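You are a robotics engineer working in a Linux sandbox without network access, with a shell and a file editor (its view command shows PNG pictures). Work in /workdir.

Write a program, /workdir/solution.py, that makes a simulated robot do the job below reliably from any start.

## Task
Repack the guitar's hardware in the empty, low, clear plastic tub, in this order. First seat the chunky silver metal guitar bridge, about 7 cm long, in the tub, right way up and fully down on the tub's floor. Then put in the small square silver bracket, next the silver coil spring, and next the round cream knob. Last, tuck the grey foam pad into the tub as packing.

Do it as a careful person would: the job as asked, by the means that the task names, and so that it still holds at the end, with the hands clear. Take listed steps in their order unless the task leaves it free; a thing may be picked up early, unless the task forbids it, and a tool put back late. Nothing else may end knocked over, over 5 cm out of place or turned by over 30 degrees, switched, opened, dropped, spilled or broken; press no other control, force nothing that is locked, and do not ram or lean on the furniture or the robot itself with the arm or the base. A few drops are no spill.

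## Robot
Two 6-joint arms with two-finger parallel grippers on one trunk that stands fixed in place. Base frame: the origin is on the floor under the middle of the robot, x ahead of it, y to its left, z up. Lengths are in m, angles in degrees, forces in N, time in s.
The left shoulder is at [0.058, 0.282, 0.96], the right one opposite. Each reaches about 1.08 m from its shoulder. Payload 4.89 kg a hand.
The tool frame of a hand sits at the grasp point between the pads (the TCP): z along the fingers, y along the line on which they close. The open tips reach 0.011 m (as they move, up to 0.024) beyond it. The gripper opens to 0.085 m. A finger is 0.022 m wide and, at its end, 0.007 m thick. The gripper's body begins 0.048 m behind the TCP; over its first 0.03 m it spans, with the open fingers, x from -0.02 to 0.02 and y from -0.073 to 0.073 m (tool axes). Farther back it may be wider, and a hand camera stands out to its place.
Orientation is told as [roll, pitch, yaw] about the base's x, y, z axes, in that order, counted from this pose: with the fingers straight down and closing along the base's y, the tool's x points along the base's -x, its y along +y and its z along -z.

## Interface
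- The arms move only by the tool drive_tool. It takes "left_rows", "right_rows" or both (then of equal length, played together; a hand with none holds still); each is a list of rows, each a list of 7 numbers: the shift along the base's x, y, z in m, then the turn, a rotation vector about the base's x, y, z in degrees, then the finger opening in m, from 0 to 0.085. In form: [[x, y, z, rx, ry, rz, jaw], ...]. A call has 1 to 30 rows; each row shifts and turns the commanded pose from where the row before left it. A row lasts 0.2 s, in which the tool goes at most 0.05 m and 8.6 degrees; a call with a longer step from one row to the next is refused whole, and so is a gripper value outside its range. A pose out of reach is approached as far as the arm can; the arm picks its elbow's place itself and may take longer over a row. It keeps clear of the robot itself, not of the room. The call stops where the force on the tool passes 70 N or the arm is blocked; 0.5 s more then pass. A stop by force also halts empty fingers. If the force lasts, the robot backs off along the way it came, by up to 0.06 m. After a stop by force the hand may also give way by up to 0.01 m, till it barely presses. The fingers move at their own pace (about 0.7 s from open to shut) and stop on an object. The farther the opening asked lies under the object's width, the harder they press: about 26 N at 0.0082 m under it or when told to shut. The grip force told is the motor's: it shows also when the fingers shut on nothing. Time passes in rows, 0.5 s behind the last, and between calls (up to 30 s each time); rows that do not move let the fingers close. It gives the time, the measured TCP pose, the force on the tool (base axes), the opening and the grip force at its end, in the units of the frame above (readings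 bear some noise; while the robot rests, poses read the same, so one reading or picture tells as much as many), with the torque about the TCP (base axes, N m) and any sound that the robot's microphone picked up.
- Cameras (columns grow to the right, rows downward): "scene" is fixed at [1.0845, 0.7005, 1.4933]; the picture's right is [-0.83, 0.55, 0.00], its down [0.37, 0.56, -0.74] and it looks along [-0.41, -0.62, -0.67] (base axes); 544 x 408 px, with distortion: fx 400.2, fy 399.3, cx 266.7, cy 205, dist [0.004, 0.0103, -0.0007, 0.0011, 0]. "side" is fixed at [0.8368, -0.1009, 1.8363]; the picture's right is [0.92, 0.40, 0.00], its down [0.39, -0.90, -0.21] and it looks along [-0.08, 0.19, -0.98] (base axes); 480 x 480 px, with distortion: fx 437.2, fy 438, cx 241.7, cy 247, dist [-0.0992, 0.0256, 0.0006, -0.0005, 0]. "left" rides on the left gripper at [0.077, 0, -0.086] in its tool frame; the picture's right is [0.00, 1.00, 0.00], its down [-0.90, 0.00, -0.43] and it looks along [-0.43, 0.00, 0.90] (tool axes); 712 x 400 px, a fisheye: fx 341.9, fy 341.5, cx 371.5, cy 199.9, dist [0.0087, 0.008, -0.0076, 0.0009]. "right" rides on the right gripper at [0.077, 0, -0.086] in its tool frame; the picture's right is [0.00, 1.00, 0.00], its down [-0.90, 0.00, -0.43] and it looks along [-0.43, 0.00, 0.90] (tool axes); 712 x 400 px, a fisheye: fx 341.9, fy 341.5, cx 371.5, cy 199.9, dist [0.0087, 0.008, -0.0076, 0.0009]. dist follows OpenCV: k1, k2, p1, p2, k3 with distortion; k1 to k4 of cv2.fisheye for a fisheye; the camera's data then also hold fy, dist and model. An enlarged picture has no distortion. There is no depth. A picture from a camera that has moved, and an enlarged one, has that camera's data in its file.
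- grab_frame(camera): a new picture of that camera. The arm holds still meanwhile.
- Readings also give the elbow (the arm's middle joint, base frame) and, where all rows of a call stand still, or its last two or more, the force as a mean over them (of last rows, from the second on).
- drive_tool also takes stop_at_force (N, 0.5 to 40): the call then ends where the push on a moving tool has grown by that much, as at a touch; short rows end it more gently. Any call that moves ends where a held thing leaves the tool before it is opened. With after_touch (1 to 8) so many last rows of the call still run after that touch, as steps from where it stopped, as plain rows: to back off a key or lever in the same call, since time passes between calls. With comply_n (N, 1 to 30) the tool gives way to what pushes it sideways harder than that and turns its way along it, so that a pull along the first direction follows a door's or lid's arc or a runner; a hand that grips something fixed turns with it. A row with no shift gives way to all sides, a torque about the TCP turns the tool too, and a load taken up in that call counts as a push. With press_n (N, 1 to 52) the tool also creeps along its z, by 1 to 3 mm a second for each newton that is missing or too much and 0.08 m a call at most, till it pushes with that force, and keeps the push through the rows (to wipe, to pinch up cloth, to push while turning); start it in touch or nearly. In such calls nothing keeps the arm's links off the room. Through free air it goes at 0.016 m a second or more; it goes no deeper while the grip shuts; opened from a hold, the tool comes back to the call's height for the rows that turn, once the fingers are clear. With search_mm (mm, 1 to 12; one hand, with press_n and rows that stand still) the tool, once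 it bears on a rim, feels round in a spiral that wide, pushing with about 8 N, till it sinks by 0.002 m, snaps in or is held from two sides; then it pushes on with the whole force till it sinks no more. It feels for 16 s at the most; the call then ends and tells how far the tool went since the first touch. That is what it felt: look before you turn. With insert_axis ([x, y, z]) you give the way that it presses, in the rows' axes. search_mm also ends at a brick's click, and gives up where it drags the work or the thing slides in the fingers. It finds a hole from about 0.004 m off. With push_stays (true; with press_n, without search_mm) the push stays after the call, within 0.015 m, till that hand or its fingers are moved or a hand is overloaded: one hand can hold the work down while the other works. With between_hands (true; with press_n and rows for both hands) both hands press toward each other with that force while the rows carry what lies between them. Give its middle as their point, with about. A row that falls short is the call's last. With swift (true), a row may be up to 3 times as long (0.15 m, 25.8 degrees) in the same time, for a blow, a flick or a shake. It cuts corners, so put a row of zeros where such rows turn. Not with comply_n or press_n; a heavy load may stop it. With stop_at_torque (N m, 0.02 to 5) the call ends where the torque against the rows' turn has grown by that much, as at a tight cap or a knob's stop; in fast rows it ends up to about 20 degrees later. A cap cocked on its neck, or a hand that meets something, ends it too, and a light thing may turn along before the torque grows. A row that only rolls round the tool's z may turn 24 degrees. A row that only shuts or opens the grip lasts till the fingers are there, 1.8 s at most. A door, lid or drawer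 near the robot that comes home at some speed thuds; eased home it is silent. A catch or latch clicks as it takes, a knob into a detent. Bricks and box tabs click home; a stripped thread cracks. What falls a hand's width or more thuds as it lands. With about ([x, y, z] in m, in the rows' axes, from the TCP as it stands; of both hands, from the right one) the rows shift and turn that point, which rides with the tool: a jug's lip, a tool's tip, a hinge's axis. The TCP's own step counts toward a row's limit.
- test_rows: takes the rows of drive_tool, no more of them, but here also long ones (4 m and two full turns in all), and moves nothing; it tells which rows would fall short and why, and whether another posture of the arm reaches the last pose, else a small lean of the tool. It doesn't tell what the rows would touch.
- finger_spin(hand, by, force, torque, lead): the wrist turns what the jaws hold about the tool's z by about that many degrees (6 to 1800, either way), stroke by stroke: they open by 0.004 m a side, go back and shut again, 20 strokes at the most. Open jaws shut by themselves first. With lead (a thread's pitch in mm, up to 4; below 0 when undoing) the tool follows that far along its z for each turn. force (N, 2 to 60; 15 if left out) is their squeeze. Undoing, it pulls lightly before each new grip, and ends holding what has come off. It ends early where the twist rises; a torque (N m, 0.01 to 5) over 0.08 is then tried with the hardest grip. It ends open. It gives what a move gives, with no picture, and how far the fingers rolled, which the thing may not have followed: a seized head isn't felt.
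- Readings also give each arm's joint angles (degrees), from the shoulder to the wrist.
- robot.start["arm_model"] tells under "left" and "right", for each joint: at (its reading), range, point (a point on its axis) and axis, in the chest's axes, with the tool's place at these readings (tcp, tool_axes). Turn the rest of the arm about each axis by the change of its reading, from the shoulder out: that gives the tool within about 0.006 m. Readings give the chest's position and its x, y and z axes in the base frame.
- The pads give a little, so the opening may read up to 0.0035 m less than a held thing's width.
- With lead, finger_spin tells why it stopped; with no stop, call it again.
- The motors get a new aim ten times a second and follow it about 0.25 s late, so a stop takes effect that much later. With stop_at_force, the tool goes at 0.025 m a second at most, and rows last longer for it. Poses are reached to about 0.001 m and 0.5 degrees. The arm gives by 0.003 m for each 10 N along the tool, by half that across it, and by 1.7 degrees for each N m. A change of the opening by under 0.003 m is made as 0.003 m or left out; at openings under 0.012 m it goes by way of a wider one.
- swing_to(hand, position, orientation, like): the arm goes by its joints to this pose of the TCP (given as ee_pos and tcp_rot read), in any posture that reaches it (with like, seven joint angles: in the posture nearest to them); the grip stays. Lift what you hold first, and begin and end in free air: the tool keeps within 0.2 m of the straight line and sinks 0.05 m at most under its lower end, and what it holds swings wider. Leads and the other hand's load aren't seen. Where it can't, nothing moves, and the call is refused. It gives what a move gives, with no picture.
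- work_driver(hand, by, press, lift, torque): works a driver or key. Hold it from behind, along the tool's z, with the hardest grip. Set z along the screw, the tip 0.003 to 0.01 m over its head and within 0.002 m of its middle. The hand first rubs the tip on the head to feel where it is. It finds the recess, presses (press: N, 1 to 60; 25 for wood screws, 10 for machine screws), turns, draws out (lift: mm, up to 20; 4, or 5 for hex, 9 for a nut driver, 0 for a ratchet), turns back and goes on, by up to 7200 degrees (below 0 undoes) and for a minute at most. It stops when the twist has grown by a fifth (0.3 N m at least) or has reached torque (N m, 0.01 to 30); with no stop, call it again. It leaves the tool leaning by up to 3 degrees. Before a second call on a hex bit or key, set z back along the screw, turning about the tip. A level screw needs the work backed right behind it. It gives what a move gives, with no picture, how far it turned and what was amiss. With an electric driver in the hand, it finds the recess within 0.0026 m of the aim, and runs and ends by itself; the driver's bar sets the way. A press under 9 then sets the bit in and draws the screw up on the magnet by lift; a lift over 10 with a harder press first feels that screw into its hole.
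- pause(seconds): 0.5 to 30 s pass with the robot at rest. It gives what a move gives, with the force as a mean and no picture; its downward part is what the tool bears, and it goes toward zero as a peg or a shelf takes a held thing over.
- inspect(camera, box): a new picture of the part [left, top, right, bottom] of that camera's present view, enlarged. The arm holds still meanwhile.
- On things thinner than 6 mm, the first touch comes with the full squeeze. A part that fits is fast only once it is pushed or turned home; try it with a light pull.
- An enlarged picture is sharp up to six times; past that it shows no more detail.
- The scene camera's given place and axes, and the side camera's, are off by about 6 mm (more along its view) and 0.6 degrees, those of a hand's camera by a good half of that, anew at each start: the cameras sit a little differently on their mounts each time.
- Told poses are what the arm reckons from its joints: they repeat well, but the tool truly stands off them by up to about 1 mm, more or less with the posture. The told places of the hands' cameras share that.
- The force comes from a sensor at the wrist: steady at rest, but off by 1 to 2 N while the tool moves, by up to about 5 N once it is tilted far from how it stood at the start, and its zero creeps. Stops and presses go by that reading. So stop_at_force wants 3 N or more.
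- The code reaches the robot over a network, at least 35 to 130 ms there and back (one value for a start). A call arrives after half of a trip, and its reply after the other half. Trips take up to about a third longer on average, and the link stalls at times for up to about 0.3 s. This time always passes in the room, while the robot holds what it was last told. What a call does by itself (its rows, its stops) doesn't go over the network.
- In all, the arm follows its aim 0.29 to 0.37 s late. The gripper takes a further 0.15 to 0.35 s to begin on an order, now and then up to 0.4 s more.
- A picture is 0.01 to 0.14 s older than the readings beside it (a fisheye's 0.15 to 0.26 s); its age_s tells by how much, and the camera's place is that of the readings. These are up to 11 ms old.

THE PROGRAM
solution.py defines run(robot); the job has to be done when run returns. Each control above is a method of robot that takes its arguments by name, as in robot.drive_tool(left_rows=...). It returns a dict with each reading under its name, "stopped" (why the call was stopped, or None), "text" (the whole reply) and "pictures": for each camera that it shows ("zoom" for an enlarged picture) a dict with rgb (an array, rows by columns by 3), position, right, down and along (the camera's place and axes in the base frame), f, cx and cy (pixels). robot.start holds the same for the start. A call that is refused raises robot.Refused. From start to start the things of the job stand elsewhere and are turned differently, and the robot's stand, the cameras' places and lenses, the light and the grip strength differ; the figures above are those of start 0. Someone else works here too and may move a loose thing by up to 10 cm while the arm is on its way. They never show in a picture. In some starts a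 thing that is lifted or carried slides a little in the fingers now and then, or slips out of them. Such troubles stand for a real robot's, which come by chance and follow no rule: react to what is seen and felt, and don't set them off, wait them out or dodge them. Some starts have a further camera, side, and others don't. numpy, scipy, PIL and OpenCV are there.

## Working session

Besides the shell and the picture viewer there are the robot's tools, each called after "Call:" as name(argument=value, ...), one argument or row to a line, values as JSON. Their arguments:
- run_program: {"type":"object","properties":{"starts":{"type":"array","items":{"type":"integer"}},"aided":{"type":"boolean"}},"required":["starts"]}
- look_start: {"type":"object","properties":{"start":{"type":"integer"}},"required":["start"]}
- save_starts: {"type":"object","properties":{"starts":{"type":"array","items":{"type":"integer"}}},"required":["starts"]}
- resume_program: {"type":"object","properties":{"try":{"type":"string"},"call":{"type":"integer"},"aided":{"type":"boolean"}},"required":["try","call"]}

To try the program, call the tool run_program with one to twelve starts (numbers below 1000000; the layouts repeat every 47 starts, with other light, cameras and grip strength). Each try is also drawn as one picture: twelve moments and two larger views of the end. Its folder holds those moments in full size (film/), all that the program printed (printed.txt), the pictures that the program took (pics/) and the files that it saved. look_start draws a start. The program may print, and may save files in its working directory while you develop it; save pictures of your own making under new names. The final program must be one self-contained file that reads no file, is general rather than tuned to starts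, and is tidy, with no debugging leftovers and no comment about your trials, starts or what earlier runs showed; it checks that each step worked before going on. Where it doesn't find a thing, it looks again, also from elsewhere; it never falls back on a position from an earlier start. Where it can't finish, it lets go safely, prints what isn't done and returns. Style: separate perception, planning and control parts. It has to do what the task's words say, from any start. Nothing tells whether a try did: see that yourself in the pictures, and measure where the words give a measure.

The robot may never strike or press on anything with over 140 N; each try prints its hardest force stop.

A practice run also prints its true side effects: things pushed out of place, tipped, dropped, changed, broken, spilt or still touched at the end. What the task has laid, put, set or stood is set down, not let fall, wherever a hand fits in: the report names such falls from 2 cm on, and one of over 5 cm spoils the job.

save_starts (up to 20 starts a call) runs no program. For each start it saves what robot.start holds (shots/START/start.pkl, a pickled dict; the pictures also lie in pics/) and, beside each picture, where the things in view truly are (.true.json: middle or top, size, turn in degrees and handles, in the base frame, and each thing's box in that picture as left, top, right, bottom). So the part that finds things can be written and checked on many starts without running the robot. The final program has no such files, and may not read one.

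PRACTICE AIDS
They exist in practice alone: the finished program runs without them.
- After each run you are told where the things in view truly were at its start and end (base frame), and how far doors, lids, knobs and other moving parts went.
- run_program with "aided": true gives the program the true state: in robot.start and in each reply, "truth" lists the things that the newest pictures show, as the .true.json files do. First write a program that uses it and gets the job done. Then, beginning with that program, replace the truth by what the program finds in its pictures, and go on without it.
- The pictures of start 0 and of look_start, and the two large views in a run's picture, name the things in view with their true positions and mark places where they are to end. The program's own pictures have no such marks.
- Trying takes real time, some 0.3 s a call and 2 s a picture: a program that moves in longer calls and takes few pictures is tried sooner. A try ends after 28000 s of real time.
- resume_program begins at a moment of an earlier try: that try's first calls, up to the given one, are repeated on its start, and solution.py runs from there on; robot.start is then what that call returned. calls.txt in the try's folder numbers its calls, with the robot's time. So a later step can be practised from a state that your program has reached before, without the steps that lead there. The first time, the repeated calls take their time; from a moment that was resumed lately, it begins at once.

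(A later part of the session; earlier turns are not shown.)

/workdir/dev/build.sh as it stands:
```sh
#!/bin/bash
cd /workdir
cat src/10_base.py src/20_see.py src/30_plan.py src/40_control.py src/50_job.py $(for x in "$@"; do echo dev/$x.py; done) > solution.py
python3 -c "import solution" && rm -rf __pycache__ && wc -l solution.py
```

```bash
cd /workdir; cat src/40_control.py src/50_job.py
```

```text
# ======================================================================================
# Control
# ======================================================================================

class Trouble(Exception):
    """A step did not work; the job looks again and tries anew."""


class Hopeless(Exception):
    """The job cannot be finished."""


class Arm:
    """One arm with its gripper."""

    def __init__(self, robot, hand):
        self.robot, self.hand, self.reading = robot, hand, robot.start
        self.opening = WIDE_OPEN
        self.held = self.grip = None
        self.left_behind = None  # what is out of the hand, at its likeliest pose, until it has been looked for

    @property
    def pose(self):
        return tool_in(self.reading, self.hand)

    @property
    def width(self):
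        return self.reading[self.hand + "_grip_width"]

    @property
    def in_hand(self):
        return replace(self.held, pose=self.pose @ np.linalg.inv(self.grip.tool))

    @property
    def points(self):
        """The gripper and what it holds, in the tool frame."""
        points = gripper_points(self.width)
        if self.held:
            points = np.vstack([points, move_points(np.linalg.inv(self.grip.tool), underside_points(self.held))])
        return points

    @property
    def safe_height(self):
        return CARRY_Z if self.held else TRAVEL_Z

    def hover_over(self, tool):
        return within_reach(self.hand, lifted_to(tool, self.points, self.safe_height))

    def _rows(self, start, poses, pace):
        rows = []
        for a, b in zip([start] + poses, poses):
            offset, rotation = step_between(a, b)
            count = int(max(np.linalg.norm(offset) / pace, np.linalg.norm(rotation) / 8)) + 1
            rows += [[*map(float, offset / count), *map(float, rotation / count), self.opening]] * count
        return rows

    def _still(self, count):
        return [[0.0] * 6 + [self.opening]] * count

    def _drive(self, rows, **options):
        """Plays the rows; returns why they were stopped, or None."""
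        for i in range(0, len(rows), 30):
            self.reading = self.robot.drive_tool(**{self.hand + "_rows": rows[i:i + 30]}, **options)
            if self.reading["stopped"]:
                return self.reading["stopped"]
        return None

    def move(self, poses, pace=0.04):
        """Goes through the poses and comes to rest at the last."""
        stopped = self._drive(self._rows(self.pose, poses, pace) + self._still(3))
        if stopped:
            self._drive(self._still(2))
        self.check_hold()
        if stopped or not is_near(self.pose, poses[-1], 5 * MM, 3):
            raise Trouble(f"the {self.hand} hand fell short of its aim ({stopped})")

    def travel(self, goal):
        if not is_near(self.pose, goal, 1.5 * MM, 1):
            self.move(plan_route(self.hand, self.pose, goal, self.points, self.safe_height), 0.03 if self.held else 0.045)

    def rise(self):
        """Straight up, clear of everything."""
        hover = self.hover_over(self.pose)
        if hover[2, 3] > self.pose[2, 3] + 4 * MM:
            self.move([hover], 0.012)

    def lower(self, goal, beyond=0.0, force=4):
        """Feels its way down to the goal, or a little beyond; returns how far over the goal it ends."""
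        over = shift(z=self.pose[2, 3] - goal[2, 3]) @ goal
        if not is_near(self.pose, over, 1.2 * MM, 1):
            self.move([over], 0.02)
        near = shift(z=min(5 * MM, over[2, 3] - goal[2, 3])) @ goal
        rows = self._rows(self.pose, [near], 5 * MM) + self._rows(near, [shift(z=-beyond) @ goal], 1.3 * MM)
        if self._drive(rows + self._still(1), stop_at_force=force) and self.held:
            self._drive(self._still(2))
        self.check_hold()
        return self.pose[2, 3] - goal[2, 3]

    def set_opening(self, opening):
        opening = float(np.clip(opening, 0, WIDE_OPEN))
        if abs(opening - self.opening) > 0.1 * MM:
            self.opening = opening
            self._drive(self._still(3))

    def _feels(self, thing, grip):
        """Whether the closed fingers have the thing between them."""
        if thing.name == "pad":
            return self.reading[self.hand + "_finger_force"] > 0.7
        return self.width > self.opening + min(3 * MM, grip.width / 3)

    def close_on(self, thing, grip):
        """Closes the fingers; returns whether they hold the thing."""
        self.set_opening(0.58 * grip.width if thing.name == "pad" else grip.width - 12 * MM)
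        self.held, self.grip = (thing if self._feels(thing, grip) else None), grip
        return self.held is not None

    def check_hold(self):
        if self.held and not self._feels(self.held, self.grip):
            self.left_behind, self.held = self.in_hand, None
            raise Trouble(f"the {self.left_behind.name} slipped out")

    def let_go(self, rest):
        """Opens, rises and makes sure that the fingers are empty; returns whether they are."""
        thing, self.held = self.held, None
        self.left_behind = replace(thing, pose=rest)
        self.set_opening(max(self.grip.release, self.width + 4 * MM))
        self.rise()
        if self.close_on(thing, replace(self.grip, release=self.grip.release + 6 * MM)):
            self.left_behind = None
        return not self.held

    def press(self, goal, force):
        """Lowers onto something soft; returns how far over the goal it ends, and how hard it then pushes."""
        self._drive(self._still(2))
        before = self.reading[self.hand + "_contact_force"][2]
        short = self.lower(goal, force=force)
        self._drive(self._still(2))
        return short, self.reading[self.hand + "_contact_force"][2] - before

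    def draw(self, start, end):
        """Hooks the shut fingers in at one pose and draws them to another."""
        self.set_opening(0)
        self.travel(self.hover_over(start))
        if self.lower(start) > 3 * MM:
            raise Trouble("the fingers met something on their way down")
        self._drive(self._rows(self.pose, [end], 5 * MM) + self._still(1), stop_at_force=10)
        self.move([start])
        self.rise()
        self.set_opening(WIDE_OPEN)

    def park(self):
        """Back on the robot's own side of the bench, out of the way of the other arm and the cameras."""
        goal = shift(0.5, SIDE[self.hand] * 0.42, BENCH_Z + 0.22) @ FINGERS_DOWN
        if not is_near(self.pose, goal, 0.02, 10):
            self.rise()
            self.travel(goal)


# ======================================================================================
# The job
# ======================================================================================

STEPS_PER_THING = 16
LOOKOUTS = (("left", 0.12), ("left", 0.42), ("right", -0.12), ("right", -0.42))


class Job:
    def __init__(self, robot):
        self.robot = robot
        self.eyes = Eyes(robot)
        self.arms = {hand: Arm(robot, hand) for hand in SIDE}
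        self.seen = self.eyes.survey()  # the tub and the loose things, where they were last seen
        self.inside = {}                # the packed things, in the tub's frame
        self.end = None                 # the end of the bridge that takes the bracket and the knob
        self.moves = dict.fromkeys(SIZE, 0)  # how often each thing has been moved on the bench
        self.shoved = np.zeros(3)            # how far the tub has been drawn aside
        self.failed = []                     # tool poses at which a pick came to nothing

    # ---- Knowing where things are

    @property
    def tub(self):
        return self.seen["tub"]

    @property
    def packed(self):
        return {name: replace(thing, pose=self.tub.pose @ thing.pose) for name, thing in self.inside.items()}

    def others(self, name):
        return [thing for thing in self.seen.values() if thing.score and thing.name != name]

    def lose_sight_of(self, name):
        self.seen[name] = replace(self.seen[name], score=0)

    def note_packed(self, thing, height):
        self.lose_sight_of(thing.name)
        self.inside[thing.name] = replace(thing, pose=np.linalg.inv(self.tub.pose) @ shift(z=height) @ on_bench(thing).pose)

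    def search(self, name):
        """Looks over the whole bench, with the fixed cameras and then with the hands'; returns whether it found the thing."""
        self.park()
        thing = self.eyes.find(self.seen[name], self.others(name))
        for hand, y in LOOKOUTS:
            if not thing:
                arm = self.use(hand)
                arm.set_opening(WIDE_OPEN)
                arm.travel(lookout(hand, 0.82, y, 0.2))
                thing = self.eyes.scan(arm, self.seen[name], self.others(name))
        if thing:
            self.seen[name] = thing
        return thing is not None

    def locate(self, name):
        if not self.seen[name].score and not self.search(name):
            raise Hopeless(f"the {name} is nowhere to be seen")
        return self.seen[name]

    def look_at_tub(self, arm):
        tub, view = self.eyes.look_closely(arm, self.tub)
        if not tub:
            self.lose_sight_of("tub")
            raise Trouble("the tub is not where it was")
        self.seen["tub"] = tub
        return view

    def account_for(self, arm):
        """Finds out whether what the hand left behind lies in the tub or on the bench."""
        thing, name = arm.left_behind, arm.left_behind.name
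        by_the_tub = np.linalg.norm(thing.place[:2] - self.locate("tub").place[:2]) < 0.085
        self.use(arm.hand).set_opening(WIDE_OPEN)
        if np.linalg.norm(arm.pose[:3, 3] - thing.place) > 0.15:
            arm.travel(lookout(arm.hand, *thing.place[:2], 0.09))
        view = self.look_at_tub(arm) if by_the_tub else None
        bridge = view and name == "bridge" and bridge_in_tub(view, thing, self.tub)
        loose = bridge or self.eyes.look_closely(arm, thing)[0]
        if bridge and is_seated(bridge):
            self.note_packed(bridge, TUB_FLOOR)
        elif bridge or loose and not is_in_tub(loose.middle, self.tub):
            self.seen[name] = loose
        elif by_the_tub and name != "bridge" and (is_in_tub(thing.middle, self.tub) or thing.place[2] > BENCH_Z + 0.04):
            if self.tuck(arm, thing) if name == "pad" else is_in_tub(thing.middle, self.tub) or not self.search(name):
                self.note_packed(thing, min(thing.place[2] - BENCH_Z, TUB_FLOOR + PLATE_TOP))
        arm.left_behind = None

    # ---- Moving things

    def park(self):
        for arm in self.arms.values():
            arm.park()

    def use(self, hand):
        """This hand's arm, with the other out of its way."""
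        for arm in self.arms.values():
            if arm.hand != hand:
                arm.park()
        return self.arms[hand]

    def picks_for(self, thing):
        return [replace(pick, cost=pick.cost + 6 * sum(is_near(pick.tool, tool, 0.012, 18) for tool in self.failed))
                for pick in plan_picks(thing, self.others(thing.name))]

    def take(self, pick):
        arm, name, grip = self.use(pick.hand), pick.thing.name, pick.grip
        arm.set_opening(WIDE_OPEN)
        arm.travel(arm.hover_over(pick.tool))
        if is_in_tub(pick.thing.middle, self.tub):
            thing = bridge_in_tub(self.look_at_tub(arm), pick.thing, self.tub)
        else:
            thing, _ = self.eyes.look_closely(arm, pick.thing)
        if not thing:
            self.lose_sight_of(name)
            arm.left_behind = pick.thing
            raise Trouble(f"the {name} is not where it was")
        self.seen[name], tool = thing, thing.pose @ grip.tool
        if thing.size != pick.thing.size or not is_near(tool, pick.tool, 0.015, 12) or \
                wrist_of(arm.hand, tool)[0] > MAX_STRETCH + 4 * MM:
            raise Trouble(f"the {name} lies elsewhere than planned")
        arm.set_opening(pick.opening)
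        if grip.tips < MM:  # the tips must end just off the bench, so they feel for it first
            extension = (tip_reach(grip.width) - tip_reach(pick.opening)) * -tool[2, 2]
            short = arm.lower(shift(z=-grip.tips - extension) @ tool, beyond=2.5 * MM)
            if short < 2.5 * MM:
                arm.move([shift(z=extension + 0.5 * MM) @ arm.pose])
        else:
            short = arm.lower(tool)
        self.failed.append(tool)
        if short >= 2.5 * MM:
            raise Trouble(f"the fingers met something over the {name}")
        self.lose_sight_of(name)
        if not arm.close_on(thing, grip) or name != "pad" and abs(arm.width - grip.width + MM) > 3.5 * MM:
            arm.held, arm.left_behind = None, thing
            arm.set_opening(pick.opening)
            raise Trouble(f"the fingers missed the {name}")
        self.failed.pop()
        arm.rise()
        return arm

    def set_down(self, arm, drop, tolerance):
        """Lowers what is held and lets go, unless it is stopped too high; returns whether it has let go."""
        arm.travel(arm.hover_over(drop.tool))
        heavy = arm.held.name == "bridge"
        if arm.lower(drop.tool, beyond=2.5 * MM if drop.fall < MM else 0, force=8 if heavy else 4) < tolerance:
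            return arm.let_go(drop.rest)
        arm.rise()
        return False

    def bench_seating(self, thing, hand):
        return relay_seating(thing, hand, self.others(thing.name), self.eyes.bare_bench(), self.tub.place)

    def relay(self, picks, hand):
        """Moves a thing to where the given hand can take it with a grip that suits the tub."""
        transfer = best_transfer(picks, self.bench_seating(picks[0].thing, hand))
        if not transfer:
            raise Hopeless("there is no free place on the bench within reach")
        arm = self.take(transfer.pick)
        self.moves[transfer.pick.thing.name] += 1
        self.set_down(arm, transfer.drop, 8 * MM)

    def shove_tub(self, thing, loose):
        wall, distance = choose_shove(self.tub, thing, loose, self.shoved)
        arm = self.use("left" if self.tub.place[1] > 0 else "right")
        arm.set_opening(WIDE_OPEN)
        arm.travel(arm.hover_over(plan_shove(arm.hand, self.tub, wall, distance)[0]))
        expected = self.tub.place
        self.look_at_tub(arm)
        before = self.tub.place
        if np.linalg.norm(before - expected) < 0.01:
            self.moves["tub"] += 1
            arm.draw(*plan_shove(arm.hand, self.tub, wall, distance))
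            self.look_at_tub(arm)
            self.shoved += self.tub.place - before

    def make_room(self, thing):
        """Moves the neighbour that is in the fingers' way; returns whether there was one to move."""
        loose = [other for other in self.others(thing.name) if other.name != "tub"]
        if pick_cost(thing, loose) > BLOCKED_COST:
            neighbour = min(loose, key=lambda other: np.linalg.norm(other.place - thing.place) - other.size[0] / 2)
            picks = self.picks_for(neighbour) if self.moves[neighbour.name] < 2 else []
            if picks:
                self.relay(picks, picks[0].hand)
            return bool(picks)
        if self.moves["tub"] >= 4 or is_in_tub(thing.middle, self.tub):
            return False
        self.shove_tub(thing, loose)
        return True

    def put_aside(self, arm):
        drop = self.bench_seating(arm.held, arm.hand).best(arm.hand, arm.grip)
        if not drop:
            raise Hopeless("there is no free place on the bench within reach")
        self.set_down(arm, drop, 12 * MM)

    def tub_seating(self, thing):
        if thing.name != "bridge" and not self.end:
            knob = self.seen["knob"]
            transfers = {end: best_drop_anyhow(knob, tub_seating(knob, self.tub, self.packed, end)) for end in (1, -1)}
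            self.end = min(transfers, key=lambda end: transfers[end].cost if transfers[end] else np.inf)
        return tub_seating(thing, self.tub, self.packed, self.end)

    def put_in(self, arm, drop):
        limit = drop.cost + RELAY_COST
        for tolerance in (5 * MM, 5 * MM, 10 * MM, 16 * MM, 16 * MM):
            aim = arm.hover_over(drop.tool)
            arm.travel(aim)
            self.look_at_tub(arm)
            drop = self.tub_seating(arm.held).best(arm.hand, arm.grip, limit)
            if not drop:
                raise Trouble("this grip no longer suits the tub")
            if is_near(aim, arm.hover_over(drop.tool), 0.025, 25) and self.set_down(arm, drop, tolerance):
                return
        raise Trouble(f"the {arm.held.name} does not go down into the tub")

    def tuck(self, arm, pad):
        """Presses the pad down with the shut fingers; returns whether they feel it in the tub."""
        arm.set_opening(0)
        goal = plan_tuck(arm.hand, arm.pose, self.tub, pad)
        arm.travel(shift(z=0.03) @ arm.hover_over(goal))
        short, push = arm.press(goal, 6)
        arm.rise()
        arm.set_opening(WIDE_OPEN)
        if short > 0.018:
            raise Trouble("the pad stands high over the rim")
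        return push > 1.2

    def pack(self, name):
        self.locate("tub")
        thing = self.locate(name)
        seating, picks = self.tub_seating(thing), self.picks_for(thing)
        ideal = best_drop_anyhow(thing, seating)
        if not ideal or not picks:
            raise Hopeless(f"the {name if ideal else 'tub'} is out of reach")
        if pick_cost(thing, self.others(name)) > BLOCKED_COST and self.make_room(thing):
            return
        direct = best_transfer(picks, seating, ideal.cost + RELAY_COST * (1 + self.moves[name]))
        if direct:
            self.put_in(self.take(direct.pick), direct.drop)
        else:
            self.relay(picks, ideal.pick.hand)

    # ---- The whole

    def step(self, name):
        """Clears up after the step before if need be; else goes on with this thing."""
        for arm in self.arms.values():
            arm.rise()
            if arm.held:
                return self.put_aside(arm)
            if arm.left_behind:
                return self.account_for(arm)
        return self.pack(name)

    def pack_all(self):
        for name in ORDER:
            for _ in range(STEPS_PER_THING):
                try:
                    self.step(name)
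                except (Trouble, self.robot.Refused) as trouble:
                    print(f"{name}: {trouble}")
                if name in self.inside:
                    break
            else:
                raise Hopeless(f"the {name} did not go in after many tries")

    def withdraw(self):
        """Sets down whatever is still held, on the bench or else on what lies below, and takes the hands away."""
        for arm in self.arms.values():
            with suppress(Trouble, Hopeless, self.robot.Refused):
                if arm.held:
                    self.put_aside(arm)
            with suppress(Trouble, self.robot.Refused):
                if arm.held:
                    arm.lower(lifted_to(arm.pose, arm.points, BENCH_Z))
                    arm.let_go(arm.in_hand.pose)
            with suppress(Trouble, self.robot.Refused):
                arm.park()


def run(robot):
    job = Job(robot)
    try:
        job.pack_all()
        print("All five things are in the tub.")
    except Hopeless as reason:
        print(f"Stopped, as {reason}. Not packed: {', '.join(name for name in ORDER if name not in job.inside)}.")
    job.withdraw()
```

```bash
cd /workdir; cat dev/spy.py dev/inject.py dev/runlog.py dev/ed.py dev/load.py; ls runs; ls runs/013_start69; for s in 70 72 77 78; do echo == $s; cat runs/013_start$s/printed.txt | head -30; done
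```

```text
import pickle, contextlib, time, traceback
_NAMES={'clear hardware tub':'tub','guitar bridge':'bridge','jack bracket':'bracket','tremolo spring':'spring','control knob':'knob','grey foam cleaning pad':'pad'}
class _Spy:
    def __init__(s,r):
        s.r,s.start,s.Refused,s.n,s.log,s.T,s.t=r,r.start,r.Refused,0,[],{},0; s.note(r.start); _Spy.me=s; s.log.append(dict(n=0,name='start',kw={},rep={k:v for k,v in r.start.items() if k!='pictures'}))
    def note(s,rep):
        s.t=rep.get('time',s.t)
        for t in rep.get('truth',[]):
            n=_NAMES.get(t['name'])
            if n and 'centre' in t: s.T[n]={**t,'n':s.n}
    def __getattr__(s,name):
        def call(**kw):
            s.n+=1; rep=getattr(s.r,name)(**kw); s.note(rep)
            s.log.append(dict(n=s.n,name=name,kw=kw,rep={k:v for k,v in rep.items() if k not in('pictures',)}))
            if name=='drive_tool':
                h='left' if 'left_rows' in kw else 'right'; R=np.array(kw[h+'_rows'])
                snd=[l for l in rep['text'].split('\n') if 'sound' in l.lower() or 'thud' in l.lower()]
                print(f"      #{s.n} t{s.t:.0f} {h[0]} {len(R)}r d{np.round(R[:,:3].sum(0)*1e3).astype(int)} j{R[-1,6]*1e3:.0f}{' F%g'%kw['stop_at_force'] if 'stop_at_force' in kw else ''} -> {np.round(np.array(rep[h+'_ee_pos'])*1e3,1)} w{rep[h+'_grip_width']*1e3:.1f} g{rep[h+'_finger_force']} f{rep[h+'_contact_force']} {rep['stopped'] or ''} {snd or ''}")
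            else: print(f"      #{s.n} t{s.t:.0f} {name} {kw}")
            return rep
        return call
def _s(o):
    if isinstance(o,Thing):
        t=_Spy.me.T.get(o.name); e=''
        if t: e=f" [err {np.round((o.middle-t['centre'])*1e3,1)} yaw {(yaw_of(o.pose)-t.get('yaw',0)+90)%180-90:.1f} @{t['n']}]"
        return f"{o.name}{np.round(o.place*1e3,1)} y{yaw_of(o.pose):.0f} t{tilt_of(o.pose):.1f} s{o.score:.2f}{e}"
    if isinstance(o,Pick): return f"Pick({o.hand} {_s(o.thing)} w{o.grip.width*1e3:.0f} lean{180-tilt_of(o.tool):.0f} c{o.cost:.0f})"
    if isinstance(o,Drop): return f"Drop(at {np.round(o.rest[:3,3]*1e3)} y{yaw_of(o.rest):.0f} fall{o.fall*1e3:.0f} c{o.cost:.0f})"
    if isinstance(o,Arm): return o.hand
    if isinstance(o,tuple): return '('+', '.join(map(_s,o))+')'
    if isinstance(o,dict): return '\n    '+'\n    '.join(map(_s,o.values()))
    if isinstance(o,(str,bool,np.bool_)) or o is None: return str(o)
    if isinstance(o,float): return f'{o:.4f}'
    return '.'
def _trace(cls,name,before=True,after=False):
    f=cls[name] if isinstance(cls,dict) else getattr(cls,name)
    def g(*a,**k):
        args=', '.join(x for x in map(_s,a) if x!='.')
        if before: print(f"{name}({args})")
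        r=f(*a,**k)
        if after: print(f"  {name} -> {_s(r)}")
        return r
    if isinstance(cls,dict): cls[name]=g
    else: setattr(cls,name,g)
for _n in ('search','account_for','take','set_down','relay','put_aside','put_in','pack','note_packed','withdraw','tuck','make_room','shove_tub','turn_over'):
    if hasattr(Job,_n): _trace(Job,_n)
for _n in ('survey','look_closely','_search'): _trace(Eyes,_n,False,True)
for _n in ('lower','close_on','let_go','press'): _trace(Arm,_n,False,True)
for _n in ('bridge_in_tub',): _trace(globals(),_n,False,True)
_run = run
def run(robot):
    t=time.time(); spy=_Spy(robot)
    with open('trace.txt','w') as f, contextlib.redirect_stdout(f):
        try: _run(spy)
        except Exception: print(traceback.format_exc()); print('CRASH')
    pickle.dump(spy.log,open('log.pkl','wb'))
    L=open('trace.txt').read().split('\n')
    import collections; print(' | '.join(f'{k} x{c}' if c>1 else k for k,c in collections.Counter(l.replace('the ','')[:50] for l in L if l.split(':')[0] in ORDER or l.startswith(('All','Stopped','CRASH'))).items()),f'real {time.time()-t:.0f} sim {spy.t:.0f}')


_INJECT = dict(bridge=3, bracket=1, spring=2, knob=2, pad=1)
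_rng = np.random.default_rng()
_put_in = Job.put_in
def _put_in_dropping(self, arm, drop):
    name = arm.held.name
    if _INJECT.get(name, 0) > 0:
        _INJECT[name] -= 1
        route = plan_route(arm.hand, arm.pose, arm.hover_over(drop.tool), arm.points, arm.safe_height)
        rows = arm._rows(arm.pose, route, 0.03)
        ends = arm.pose[:3, 3] + np.cumsum(np.array(rows)[:, :3], 0) + (arm.in_hand.middle - arm.pose[:3, 3])
        want = _rng.uniform(0.03, 0.115)
        k = int(np.argmin(np.abs(np.linalg.norm(ends[:, :2] - self.tub.place[:2], axis=1) - want)))
        print(f"INJECT {name} at {want:.3f} row {k}/{len(rows)}")
        rows = [r if i < k else r[:6] + [min(arm.grip.width + 0.008, 0.085)] for i, r in enumerate(rows[:k + 5])]
        rows += [[0.0] * 6 + rows[-1][6:]] * 3
        for i in range(0, len(rows), 30): arm._drive(rows[i:i + 30])
        arm._drive(arm._still(3))
        for cam in ('scene',):
            v = self.eyes.enlarged(cam, self.tub.middle, 0.14)
        t = _Spy.me.T; print("LANDED", name, t[name], 'TUB', t['tub']['centre'], t['tub'].get('size'))
        arm.check_hold()
    return _put_in(self, arm, drop)
Job.put_in = _put_in_dropping
STEPS_PER_THING = 30
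from vw import *
import functools,sys
class Run:
    def __init__(s,name):
        s.dir=glob.glob(f'/workdir/runs/*{name}')[-1] if not name[0].isdigit() or '_' in name else sorted(glob.glob(f'/workdir/runs/*_start{name}'))[-1]
        s.log=pickle.load(open(s.dir+'/log.pkl','rb')); s.startno=int(s.dir.split('start')[-1])
        files=sorted(f for f in glob.glob(s.dir+'/pics/*.png') if not os.path.basename(f).startswith('000'))
        s.file=dict(zip([e['n'] for e in s.log if e['name'] in('inspect','grab_frame')],files)); s.by={e['n']:e for e in s.log}
    def pic(s,n):
        f=s.dir+f'/pics/000_{n}.png' if isinstance(n,str) else s.file[n]
        return {**json.load(open(f[:-3]+'json')),'rgb':cv2.imread(f)[...,::-1].copy()}
    def cam(s,n): return n if isinstance(n,str) else s.by[n]['kw']['camera']
    def reading(s,n):
        return next((e['rep'] for e in s.log[::-1] if e['n']<=n and 'left_ee_pos' in e['rep']),None) or s.log[0].get('start')
    @functools.cache
    def mount(s,h):
        st=s.log[0]['rep'] if s.log[0]['n']==0 else start(s.startno)
        return calibrate_mount(s.pic(h),tool_in(st,h),st[h+'_grip_width']) if h in SIDE else np.eye(4)
    def view(s,n):
        c=s.cam(n); v=View.of(s.pic(n),s.mount(c))
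        if c in SIDE and not isinstance(n,str):
            r=s.reading(n); hide_gripper(v,tool_in(r,c),r[c+'_grip_width'])
        return v
    def truth(s,n): return {NAMES[t['name']]:t for t in s.by[n]['rep'].get('truth',[]) if t['name'] in NAMES and 'centre' in t}
np.set_printoptions(precision=2,suppress=True,linewidth=170)
if __name__=='__main__':
    R=Run(sys.argv[1]); ns=[int(a) if a.isdigit() else a for a in sys.argv[2:]] or list(R.file)
    c=2 if len(ns)<=4 else 3 if len(ns)<=6 else 4 if len(ns)<=12 else 6
    sheet([R.pic(n)['rgb'][...,::-1].copy() for n in ns],'/workdir/view/a.png',c,1500//c if c>2 else 620,None,[f'#{n} {R.cam(n)}' for n in ns])
def sub(f,a,b):
    f={'B':'src/10_base.py','S':'src/20_see.py','P':'src/30_plan.py','C':'src/40_control.py','J':'src/50_job.py'}.get(f,f)
    f='/workdir/'+f; s=open(f).read(); assert s.count(a)==1,(f,a,s.count(a)); open(f,'w').write(s.replace(a,b))
import glob
from common import *
src=''.join(open(f).read() for f in sorted(glob.glob('/workdir/src/[0-9]*.py')))
exec(compile(src,'solution','exec'),globals())
def true_thing(name,t):
    if name=='pad':
        cs=np.array(t['corners']); e=[cs[1]-cs[0],cs[2]-cs[1]]; e=max(e,key=np.linalg.norm); yaw=np.degrees(np.arctan2(e[1],e[0]))
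    else: yaw=t['yaw']
    return Thing(name,shift(t['centre'][0],t['centre'][1],0.8)@turn('z',yaw),SIZE[name])
def true_things(s):
    return {k:true_thing(k,t) for k,t in truth(s).items() if k in SIZE}
004_start0
005_start0
006_start0
007_start0
008_start0
008_start1
009_start14
009_start17
009_start34
009_start40
009_start41
009_start6
010_start0
010_start11
010_start2
010_start3
011_start1
011_start11
011_start14
011_start2
011_start27
011_start29
011_start34
011_start38
011_start5
011_start7
011_start8
011_start9
012_start51
012_start53
012_start57
012_start59
012_start60
012_start62
012_start63
012_start64
012_start65
012_start66
012_start67
012_start68
013_start69
013_start70
013_start71
013_start72
013_start73
013_start75
013_start77
013_start78
calls.txt
film
film.png
log.pkl
pics
printed.txt
solution.py
trace.txt
== 70
bridge: bridge slipped out | bracket: fingers missed bracket x2 | bracket: bracket slipped out x3 | spring: spring slipped out | spring: spring is not where it was x2 | spring: spring lies elsewhere than planned | Stopped, as spring is out of reach. Not packed: sp real 868 sim 364
== 72
bridge: bridge slipped out x4 | bridge: bridge lies elsewhere than planned | bracket: bracket slipped out x2 | spring: spring slipped out x2 | spring: spring is not where it was | Stopped, as spring is nowhere to be seen. Not pack real 1263 sim 524
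== 77
bridge: bridge slipped out x3 | bracket: bracket slipped out | spring: spring slipped out x2 | spring: spring is not where it was | Stopped, as spring is nowhere to be seen. Not pack real 1011 sim 407
== 78
bridge: bridge slipped out x4 | bracket: bracket slipped out | spring: spring slipped out x2 | spring: fingers met something over spring | knob: knob slipped out | pad: pad is not where it was x15 | Stopped, as pad did not go in after many tries. No real 1919 sim 768
```

```bash
cd /workdir; dev/build.sh; for s in 70 72 77; do echo == $s; grep -v '^      #' runs/013_start$s/trace.txt | awk '/INJECT spring/{f=1} f' | cut -c1-230 | head -48; done
```

```text
1446 solution.py
== 70
INJECT spring at 0.041 row 10/15
LANDED spring {'name': 'tremolo spring', 'centre': [0.752, -0.007, 0.808], 'size': [0.04, 0.008, 0.008], 'yaw': 156.0, 'tilt': 112, 'foot_top_z': [0.802, 0.813], 'n': 117} TUB [0.75, -0.033, 0.824] [0.102, 0.088, 0.048]
spring: the spring slipped out
account_for(left)
  look_closely -> (tub[749.1 -32.5 800. ] y-42 t0.0 s0.94 [err [-0.9  0.5  0. ] yaw 0.4 @120], .)
  look_closely -> (None, None)
search(spring)
  _search -> spring[764.  12. 800.] y-23 t0.0 s0.91 [err [12. 19. -4.] yaw 1.3 @126]
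pack(spring)
make_room(spring[764.  12. 800.] y-23 t0.0 s0.91 [err [12. 19. -4.] yaw 1.3 @126])
shove_tub(spring[764.  12. 800.] y-23 t0.0 s0.91 [err [12. 19. -4.] yaw 1.3 @126])
  look_closely -> (tub[748.7 -32.9 800. ] y-42 t0.0 s0.88 [err [-1.3  0.1  0. ] yaw 0.2 @128], .)
  lower -> -0.0000
  look_closely -> (tub[729.6 -53.6 800. ] y-42 t0.0 s0.94 [err [-1.4  0.4  0. ] yaw 0.2 @136], .)
pack(spring)
take(Pick(right spring[764.  12. 800.] y-23 t0.0 s0.91 [err [32. 41. -4.] yaw 2.3 @136] w40 lean0 c6))
  look_closely -> (None, None)
spring: the spring is not where it was
account_for(right)
  look_closely -> (tub[729.9 -53.3 800. ] y-42 t0.0 s0.90 [err [-1.1  0.7  0. ] yaw 0.2 @141], .)
  look_closely -> (None, None)
pack(spring)
search(spring)
  _search -> spring[746. -12. 800.] y-24 t0.0 s0.90 [err [14. 17. -4.] yaw 1.4 @147]
make_room(spring[746. -12. 800.] y-24 t0.0 s0.90 [err [14. 17. -4.] yaw 1.4 @147])
shove_tub(spring[746. -12. 800.] y-24 t0.0 s0.90 [err [14. 17. -4.] yaw 1.4 @147])
  look_closely -> (tub[729.6 -54.2 800. ] y-42 t0.0 s0.87 [err [-1.4 -0.2  0. ] yaw 0.2 @149], .)
  lower -> -0.0002
  look_closely -> (tub[711.3 -75.  800. ] y-42 t0.0 s0.94 [err [-0.7 -0.   0. ] yaw 0.1 @157], .)
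pack(spring)
take(Pick(right spring[746. -12. 800.] y-24 t0.0 s0.90 [err [32. 38. -4.] yaw 2.4 @157] w40 lean0 c6))
  look_closely -> (None, None)
spring: the spring is not where it was
account_for(right)
  look_closely -> (tub[711.1 -75.  800. ] y-42 t0.0 s0.91 [err [-0.9 -0.   0. ] yaw 0.1 @162], .)
  look_closely -> (None, None)
pack(spring)
search(spring)
  _search -> spring[722. -30. 800.] y-24 t0.0 s0.89 [err [ 8. 20. -4.] yaw 2.4 @168]
make_room(spring[722. -30. 800.] y-24 t0.0 s0.89 [err [ 8. 20. -4.] yaw 2.4 @168])
shove_tub(spring[722. -30. 800.] y-24 t0.0 s0.89 [err [ 8. 20. -4.] yaw 2.4 @168])
  look_closely -> (tub[711.  -75.6 800. ] y-42 t0.0 s0.90 [err [-1.  -0.6  0. ] yaw 0.2 @170], .)
  lower -> -0.0004
  look_closely -> (tub[722.4 -62.6 800. ] y-42 t0.0 s0.91 [err [-0.6 -0.6  0. ] yaw -0.0 @178], .)
pack(spring)
make_room(spring[722. -30. 800.] y-24 t0.0 s0.89 [err [-3.  8. -4.] yaw 2.4 @178])
relay(left)
take(Pick(left spring[722. -30. 800.] y-24 t0.0 s0.89 [err [-3.  8. -4.] yaw 2.4 @179] w8 lean0 c43))
== 72
INJECT spring at 0.109 row 6/13
LANDED spring {'name': 'tremolo spring', 'centre': [0.898, 0.009, 0.804], 'size': [0.04, 0.008, 0.008], 'yaw': -154.0, 'tilt': 22, 'foot_top_z': [0.798, 0.809], 'n': 159} TUB [0.967, 0.097, 0.824] [0.102, 0.088, 0.048]
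spring: the spring slipped out
account_for(left)
  look_closely -> (tub[965.7  97.2 800. ] y4 t0.0 s0.92 [err [-1.3  0.2  0. ] yaw 0.6 @162], .)
  look_closely -> (None, None)
search(spring)
  _search -> spring[896.   2. 800.] y-154 t0.0 s0.89 [err [-2. -7.  0.] yaw -0.2 @168]
pack(spring)
take(Pick(left spring[896.   2. 800.] y-154 t0.0 s0.89 [err [-2. -7.  0.] yaw -0.2 @168] w40 lean15 c9))
  look_closely -> (spring[899.3   6.8 800. ] y-154 t0.0 s0.91 [err [ 1.3 -2.2  0. ] yaw -0.3 @170], .)
  lower -> 0.0011
  close_on -> True
INJECT spring at 0.041 row 3/7
LANDED spring {'name': 'tremolo spring', 'centre': [0.933, 0.073, 0.823], 'size': [0.04, 0.008, 0.008], 'yaw': 138.0, 'tilt': 106, 'foot_top_z': [0.803, 0.843], 'n': 179} TUB [0.967, 0.097, 0.824] [0.102, 0.088, 0.048]
spring: the spring slipped out
account_for(left)
  look_closely -> (tub[966.   97.3 800. ] y4 t0.0 s0.90 [err [-1.   0.3  0. ] yaw -0.4 @182], .)
  look_closely -> (None, None)
search(spring)
  _search -> None
  _search -> spring[982.  64. 800.] y-87 t0.0 s0.74 [err [ 49.  -9. -19.] yaw -45.3 @192]
pack(spring)
make_room(spring[982.  64. 800.] y-87 t0.0 s0.74 [err [ 49.  -9. -19.] yaw -45.3 @192])
shove_tub(spring[982.  64. 800.] y-87 t0.0 s0.74 [err [ 49.  -9. -19.] yaw -45.3 @192])
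  look_closely -> (tub[965.8  97.9 800. ] y4 t0.0 s0.93 [err [-1.2  0.9  0. ] yaw -0.4 @194], .)
  lower -> 0.0007
  look_closely -> (tub[946.8  97.4 800. ] y6 t0.0 s0.95 [err [-0.2  0.4  0. ] yaw -0.3 @202], .)
pack(spring)
make_room(spring[982.  64. 800.] y-87 t0.0 s0.74 [err [ 67.  -7. -19.] yaw -49.3 @202])
shove_tub(spring[982.  64. 800.] y-87 t0.0 s0.74 [err [ 67.  -7. -19.] yaw -49.3 @202])
  look_closely -> (tub[946.7  97.2 800. ] y6 t0.0 s0.93 [err [-0.3  0.2  0. ] yaw -0.3 @204], .)
  lower -> -0.0000
  look_closely -> (tub[928.2  95.4 800. ] y7 t0.0 s0.95 [err [-0.8  0.4  0. ] yaw 0.5 @213], .)
pack(spring)
make_room(spring[982.  64. 800.] y-87 t0.0 s0.74 [err [ 86.  -5. -19.] yaw -49.3 @213])
shove_tub(spring[982.  64. 800.] y-87 t0.0 s0.74 [err [ 86.  -5. -19.] yaw -49.3 @213])
  look_closely -> (tub[928.2  95.5 800. ] y7 t0.0 s0.95 [err [-0.8  0.5  0. ] yaw 0.6 @215], .)
  lower -> -0.0005
  look_closely -> (tub[900.3  91.9 800. ] y7 t0.0 s0.94 [err [-0.7  0.9  0. ] yaw -0.2 @224], .)
pack(spring)
take(Pick(left spring[982.  64. 800.] y-87 t0.0 s0.74 [err [114.  -1. -19.] yaw -50.3 @224] w40 lean25 c11))
  look_closely -> (None, None)
spring: the spring is not where it was
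account_for(left)
  look_closely -> (None, None)
pack(spring)
search(spring)
== 77
INJECT spring at 0.086 row 5/26
LANDED spring {'name': 'tremolo spring', 'centre': [0.9, 0.03, 0.804], 'size': [0.04, 0.008, 0.008], 'yaw': 87.0, 'tilt': 112, 'foot_top_z': [0.798, 0.809], 'n': 140} TUB [0.786, -0.004, 0.824] [0.102, 0.088, 0.048]
spring: the spring slipped out
account_for(left)
  look_closely -> (tub[786.2  -2.2 800. ] y-33 t0.0 s0.92 [err [0.2 1.8 0. ] yaw -0.3 @143], .)
  look_closely -> (spring[902.5  30.1 800. ] y-93 t0.0 s0.93 [err [2.5 0.1 0. ] yaw 0.5 @146], .)
pack(spring)
take(Pick(left spring[902.5  30.1 800. ] y-93 t0.0 s0.93 [err [2.5 0.1 0. ] yaw 0.5 @146] w40 lean15 c6))
  look_closely -> (spring[902.3  31.5 800. ] y-94 t0.0 s0.95 [err [2.3 1.5 0. ] yaw -0.6 @148], .)
  lower -> 0.0006
  close_on -> True
INJECT spring at 0.036 row 15/20
LANDED spring {'name': 'tremolo spring', 'centre': [0.775, 0.005, 0.821], 'size': [0.04, 0.008, 0.008], 'yaw': 180.0, 'tilt': 112, 'foot_top_z': [0.816, 0.827], 'n': 157} TUB [0.786, -0.004, 0.824] [0.102, 0.088, 0.048]
spring: the spring slipped out
account_for(left)
  look_closely -> (tub[785.3  -2.8 800. ] y-33 t0.0 s0.88 [err [-0.7  1.2  0. ] yaw -0.4 @160], .)
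  look_closely -> (None, None)
search(spring)
  _search -> None
  _search -> None
  _search -> None
  _search -> spring[850. -48. 800.] y-117 t0.0 s0.60 [err [ 75. -53. -17.] yaw 63.0 @178]
pack(spring)
take(Pick(right spring[850. -48. 800.] y-117 t0.0 s0.60 [err [ 75. -53. -17.] yaw 63.0 @178] w40 lean0 c3))
  look_closely -> (None, None)
spring: the spring is not where it was
account_for(right)
  look_closely -> (tub[786.1  -3.5 800. ] y-33 t0.0 s0.90 [err [0.1 0.5 0. ] yaw -0.5 @184], .)
  look_closely -> (None, None)
pack(spring)
search(spring)
  _search -> None
  _search -> None
  _search -> None
  _search -> None
  _search -> None
  _search -> None
Stopped, as the spring is nowhere to be seen. Not packed: spring, knob, pad.
withdraw()
```

Call:
run_program(
  starts=[100,101,102],
)

```text
start 100: the program ran to its end; ended at 220 s after 104 calls; force stops 0; side effects: none; picture: runs/014_start100/film.png
truly, at the start (base frame, m): guitar bridge middle [0.764, 0.007, 0.811], turned 96.0 degrees; clear hardware tub top [0.978, 0.107, 0.803], turned 108.0 degrees; jack bracket middle [0.835, -0.018, 0.802], turned -147.0 degrees; clear hardware tub middle [0.978, 0.107, 0.824], turned 104.0 degrees; tremolo spring middle [0.827, 0.265, 0.804], turned 66.0 degrees; control knob middle [0.801, 0.083, 0.806], turned 82.0 degrees; grey foam cleaning pad middle [0.87, 0.451, 0.814]
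truly, at the end (base frame, m): guitar bridge middle [0.975, 0.109, 0.815], turned 117.0 degrees; clear hardware tub top [0.977, 0.107, 0.803], turned 108.0 degrees; jack bracket middle [0.981, 0.101, 0.819], turned -168.0 degrees; clear hardware tub middle [0.977, 0.107, 0.824], turned 104.0 degrees; tremolo spring middle [0.995, 0.132, 0.808], turned -60.0 degrees; control knob middle [0.989, 0.077, 0.823], turned 31.0 degrees; grey foam cleaning pad middle [0.977, 0.12, 0.834]
truly, parts that move: third tuning peg turns from 0 (shut) to 360 (open) degrees: 0 at the start, 0 to 0 on the way, 0 at the end; third string post turns from 0 (shut) to 360 (open) degrees: 0 at the start, 0 to 0 on the way, 0 at the end; second tuning peg turns from 0 (shut) to 360 (open) degrees: 0 at the start, 0 to 0 on the way, 0 at the end; sixth string post turns from 0 (shut) to 360 (open) degrees: -0 at the start, -0 to -0 on the way, -0 at the end; second string post turns from 0 (shut) to 360 (open) degrees: 0 at the start, 0 to 0 on the way, 0 at the end; first tuning peg turns from 0 (shut) to 360 (open) degrees: 0 at the start, 0 to 0 on the way, 0 at the end; first string post turns from 0 (shut) to 360 (open) degrees: 0 at the start, 0 to 0 on the way, 0 at the end; fifth string post turns from 0 (shut) to 360 (open) degrees: -0 at the start, -0 to -0 on the way, -0 at the end
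All five things are in the tub.

start 101: the program ran to its end; ended at 269 s after 125 calls; force stops 0; side effects: none; picture: runs/014_start101/film.png
truly, at the start (base frame, m): guitar bridge middle [0.846, -0.27, 0.811], turned 0.0 degrees; clear hardware tub top [0.922, -0.089, 0.803], turned 178.0 degrees; jack bracket middle [0.917, 0.004, 0.802], turned 6.0 degrees; clear hardware tub middle [0.922, -0.089, 0.824], turned 174.0 degrees; tremolo spring middle [1.005, -0.112, 0.804], turned -82.0 degrees; control knob middle [0.801, 0.221, 0.806], turned -70.0 degrees; grey foam cleaning pad middle [0.824, 0.0, 0.814]
truly, at the end (base frame, m): guitar bridge middle [0.893, -0.085, 0.815], turned -9.0 degrees; clear hardware tub top [0.893, -0.087, 0.803], turned 177.0 degrees; jack bracket middle [0.863, -0.083, 0.818], turned -8.0 degrees; clear hardware tub middle [0.893, -0.087, 0.824], turned 173.0 degrees; tremolo spring middle [0.889, -0.11, 0.808], turned -7.0 degrees; control knob middle [0.861, -0.086, 0.826], turned -77.0 degrees; grey foam cleaning pad middle [0.905, -0.093, 0.832]
truly, parts that move: ink pad lid turns from 0 (shut) to 115 (open) degrees: -0 at the start, -0 to -0 on the way, -0 at the end; third tuning peg turns from 0 (shut) to 360 (open) degrees: 0 at the start, 0 to 0 on the way, 0 at the end; control plate tone knob turns from 0 (shut) to 300 (open) degrees: 0 at the start, 0 to 0 on the way, 0 at the end; control plate volume knob turns from 0 (shut) to 300 (open) degrees: 0 at the start, 0 to 0 on the way, 0 at the end; second tuning peg turns from 0 (shut) to 360 (open) degrees: 0 at the start, 0 to 0 on the way, 0 at the end; first tuning peg turns from 0 (shut) to 360 (open) degrees: 0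 at the start, 0 to 0 on the way, 0 at the end; third string post turns from 0 (shut) to 360 (open) degrees: 0 at the start, 0 to 0 on the way, 0 at the end; second string post turns from 0 (shut) to 360 (open) degrees: 0 at the start, 0 to 0 on the way, 0 at the end
bracket: the bracket lies elsewhere than planned
All five things are in the tub.

start 102: the program ran to its end; ended at 268 s after 132 calls; force stops 0; side effects: none; picture: runs/014_start102/film.png
truly, at the start (base frame, m): guitar bridge middle [0.863, -0.274, 0.811], turned -79.0 degrees; clear hardware tub top [0.92, -0.084, 0.803], turned 94.0 degrees; jack bracket middle [0.768, -0.323, 0.802], turned 96.0 degrees; clear hardware tub middle [0.92, -0.084, 0.824], turned 90.0 degrees; tremolo spring middle [0.745, 0.151, 0.804], turned 118.0 degrees; control knob middle [0.802, 0.282, 0.806], turned 17.0 degrees; grey foam cleaning pad middle [0.906, 0.327, 0.814]; nine volt battery middle [0.881, -0.352, 0.808], turned -90.0 degrees
truly, at the end (base frame, m): guitar bridge middle [0.916, -0.088, 0.815], turned 86.0 degrees; clear hardware tub top [0.92, -0.086, 0.803], turned 95.0 degrees; jack bracket middle [0.924, -0.115, 0.819], turned 89.0 degrees; clear hardware tub middle [0.92, -0.086, 0.824], turned 91.0 degrees; tremolo spring middle [0.895, -0.087, 0.808], turned 84.0 degrees; control knob middle [0.919, -0.116, 0.825], turned 61.0 degrees; grey foam cleaning pad middle [0.926, -0.073, 0.832]; nine volt battery middle [0.881, -0.352, 0.808], turned -90.0 degrees
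truly, parts that move: control plate tone knob turns from 0 (shut) to 300 (open) degrees: 0 at the start, 0 to 0 on the way, 0 at the end; control plate volume knob turns from 0 (shut) to 300 (open) degrees: 0 at the start, 0 to 0 on the way, 0 at the end; third tuning peg turns from 0 (shut) to 360 (open) degrees: 0 at the start, 0 to 0 on the way, 0 at the end; third string post turns from 0 (shut) to 360 (open) degrees: 0 at the start, 0 to 0 on the way, 0 at the end; ink pad lid turns from 0 (shut) to 115 (open) degrees: -0 at the start, -0 to -0 on the way, -0 at the end; second tuning peg turns from 0 (shut) to 360 (open) degrees: 0 at the start, 0 to 0 on the way, 0 at the end; first tuning peg turns from 0 (shut) to 360 (open) degrees: 0 at the start, 0 to 0 on the way, 0 at the end; sixth tuning peg turns from 0 (shut) to 360 (open) degrees: -0 at the start, -0 to -0 on the way, -0 at the end
bracket: the bracket slipped out
All five things are in the tub.
```

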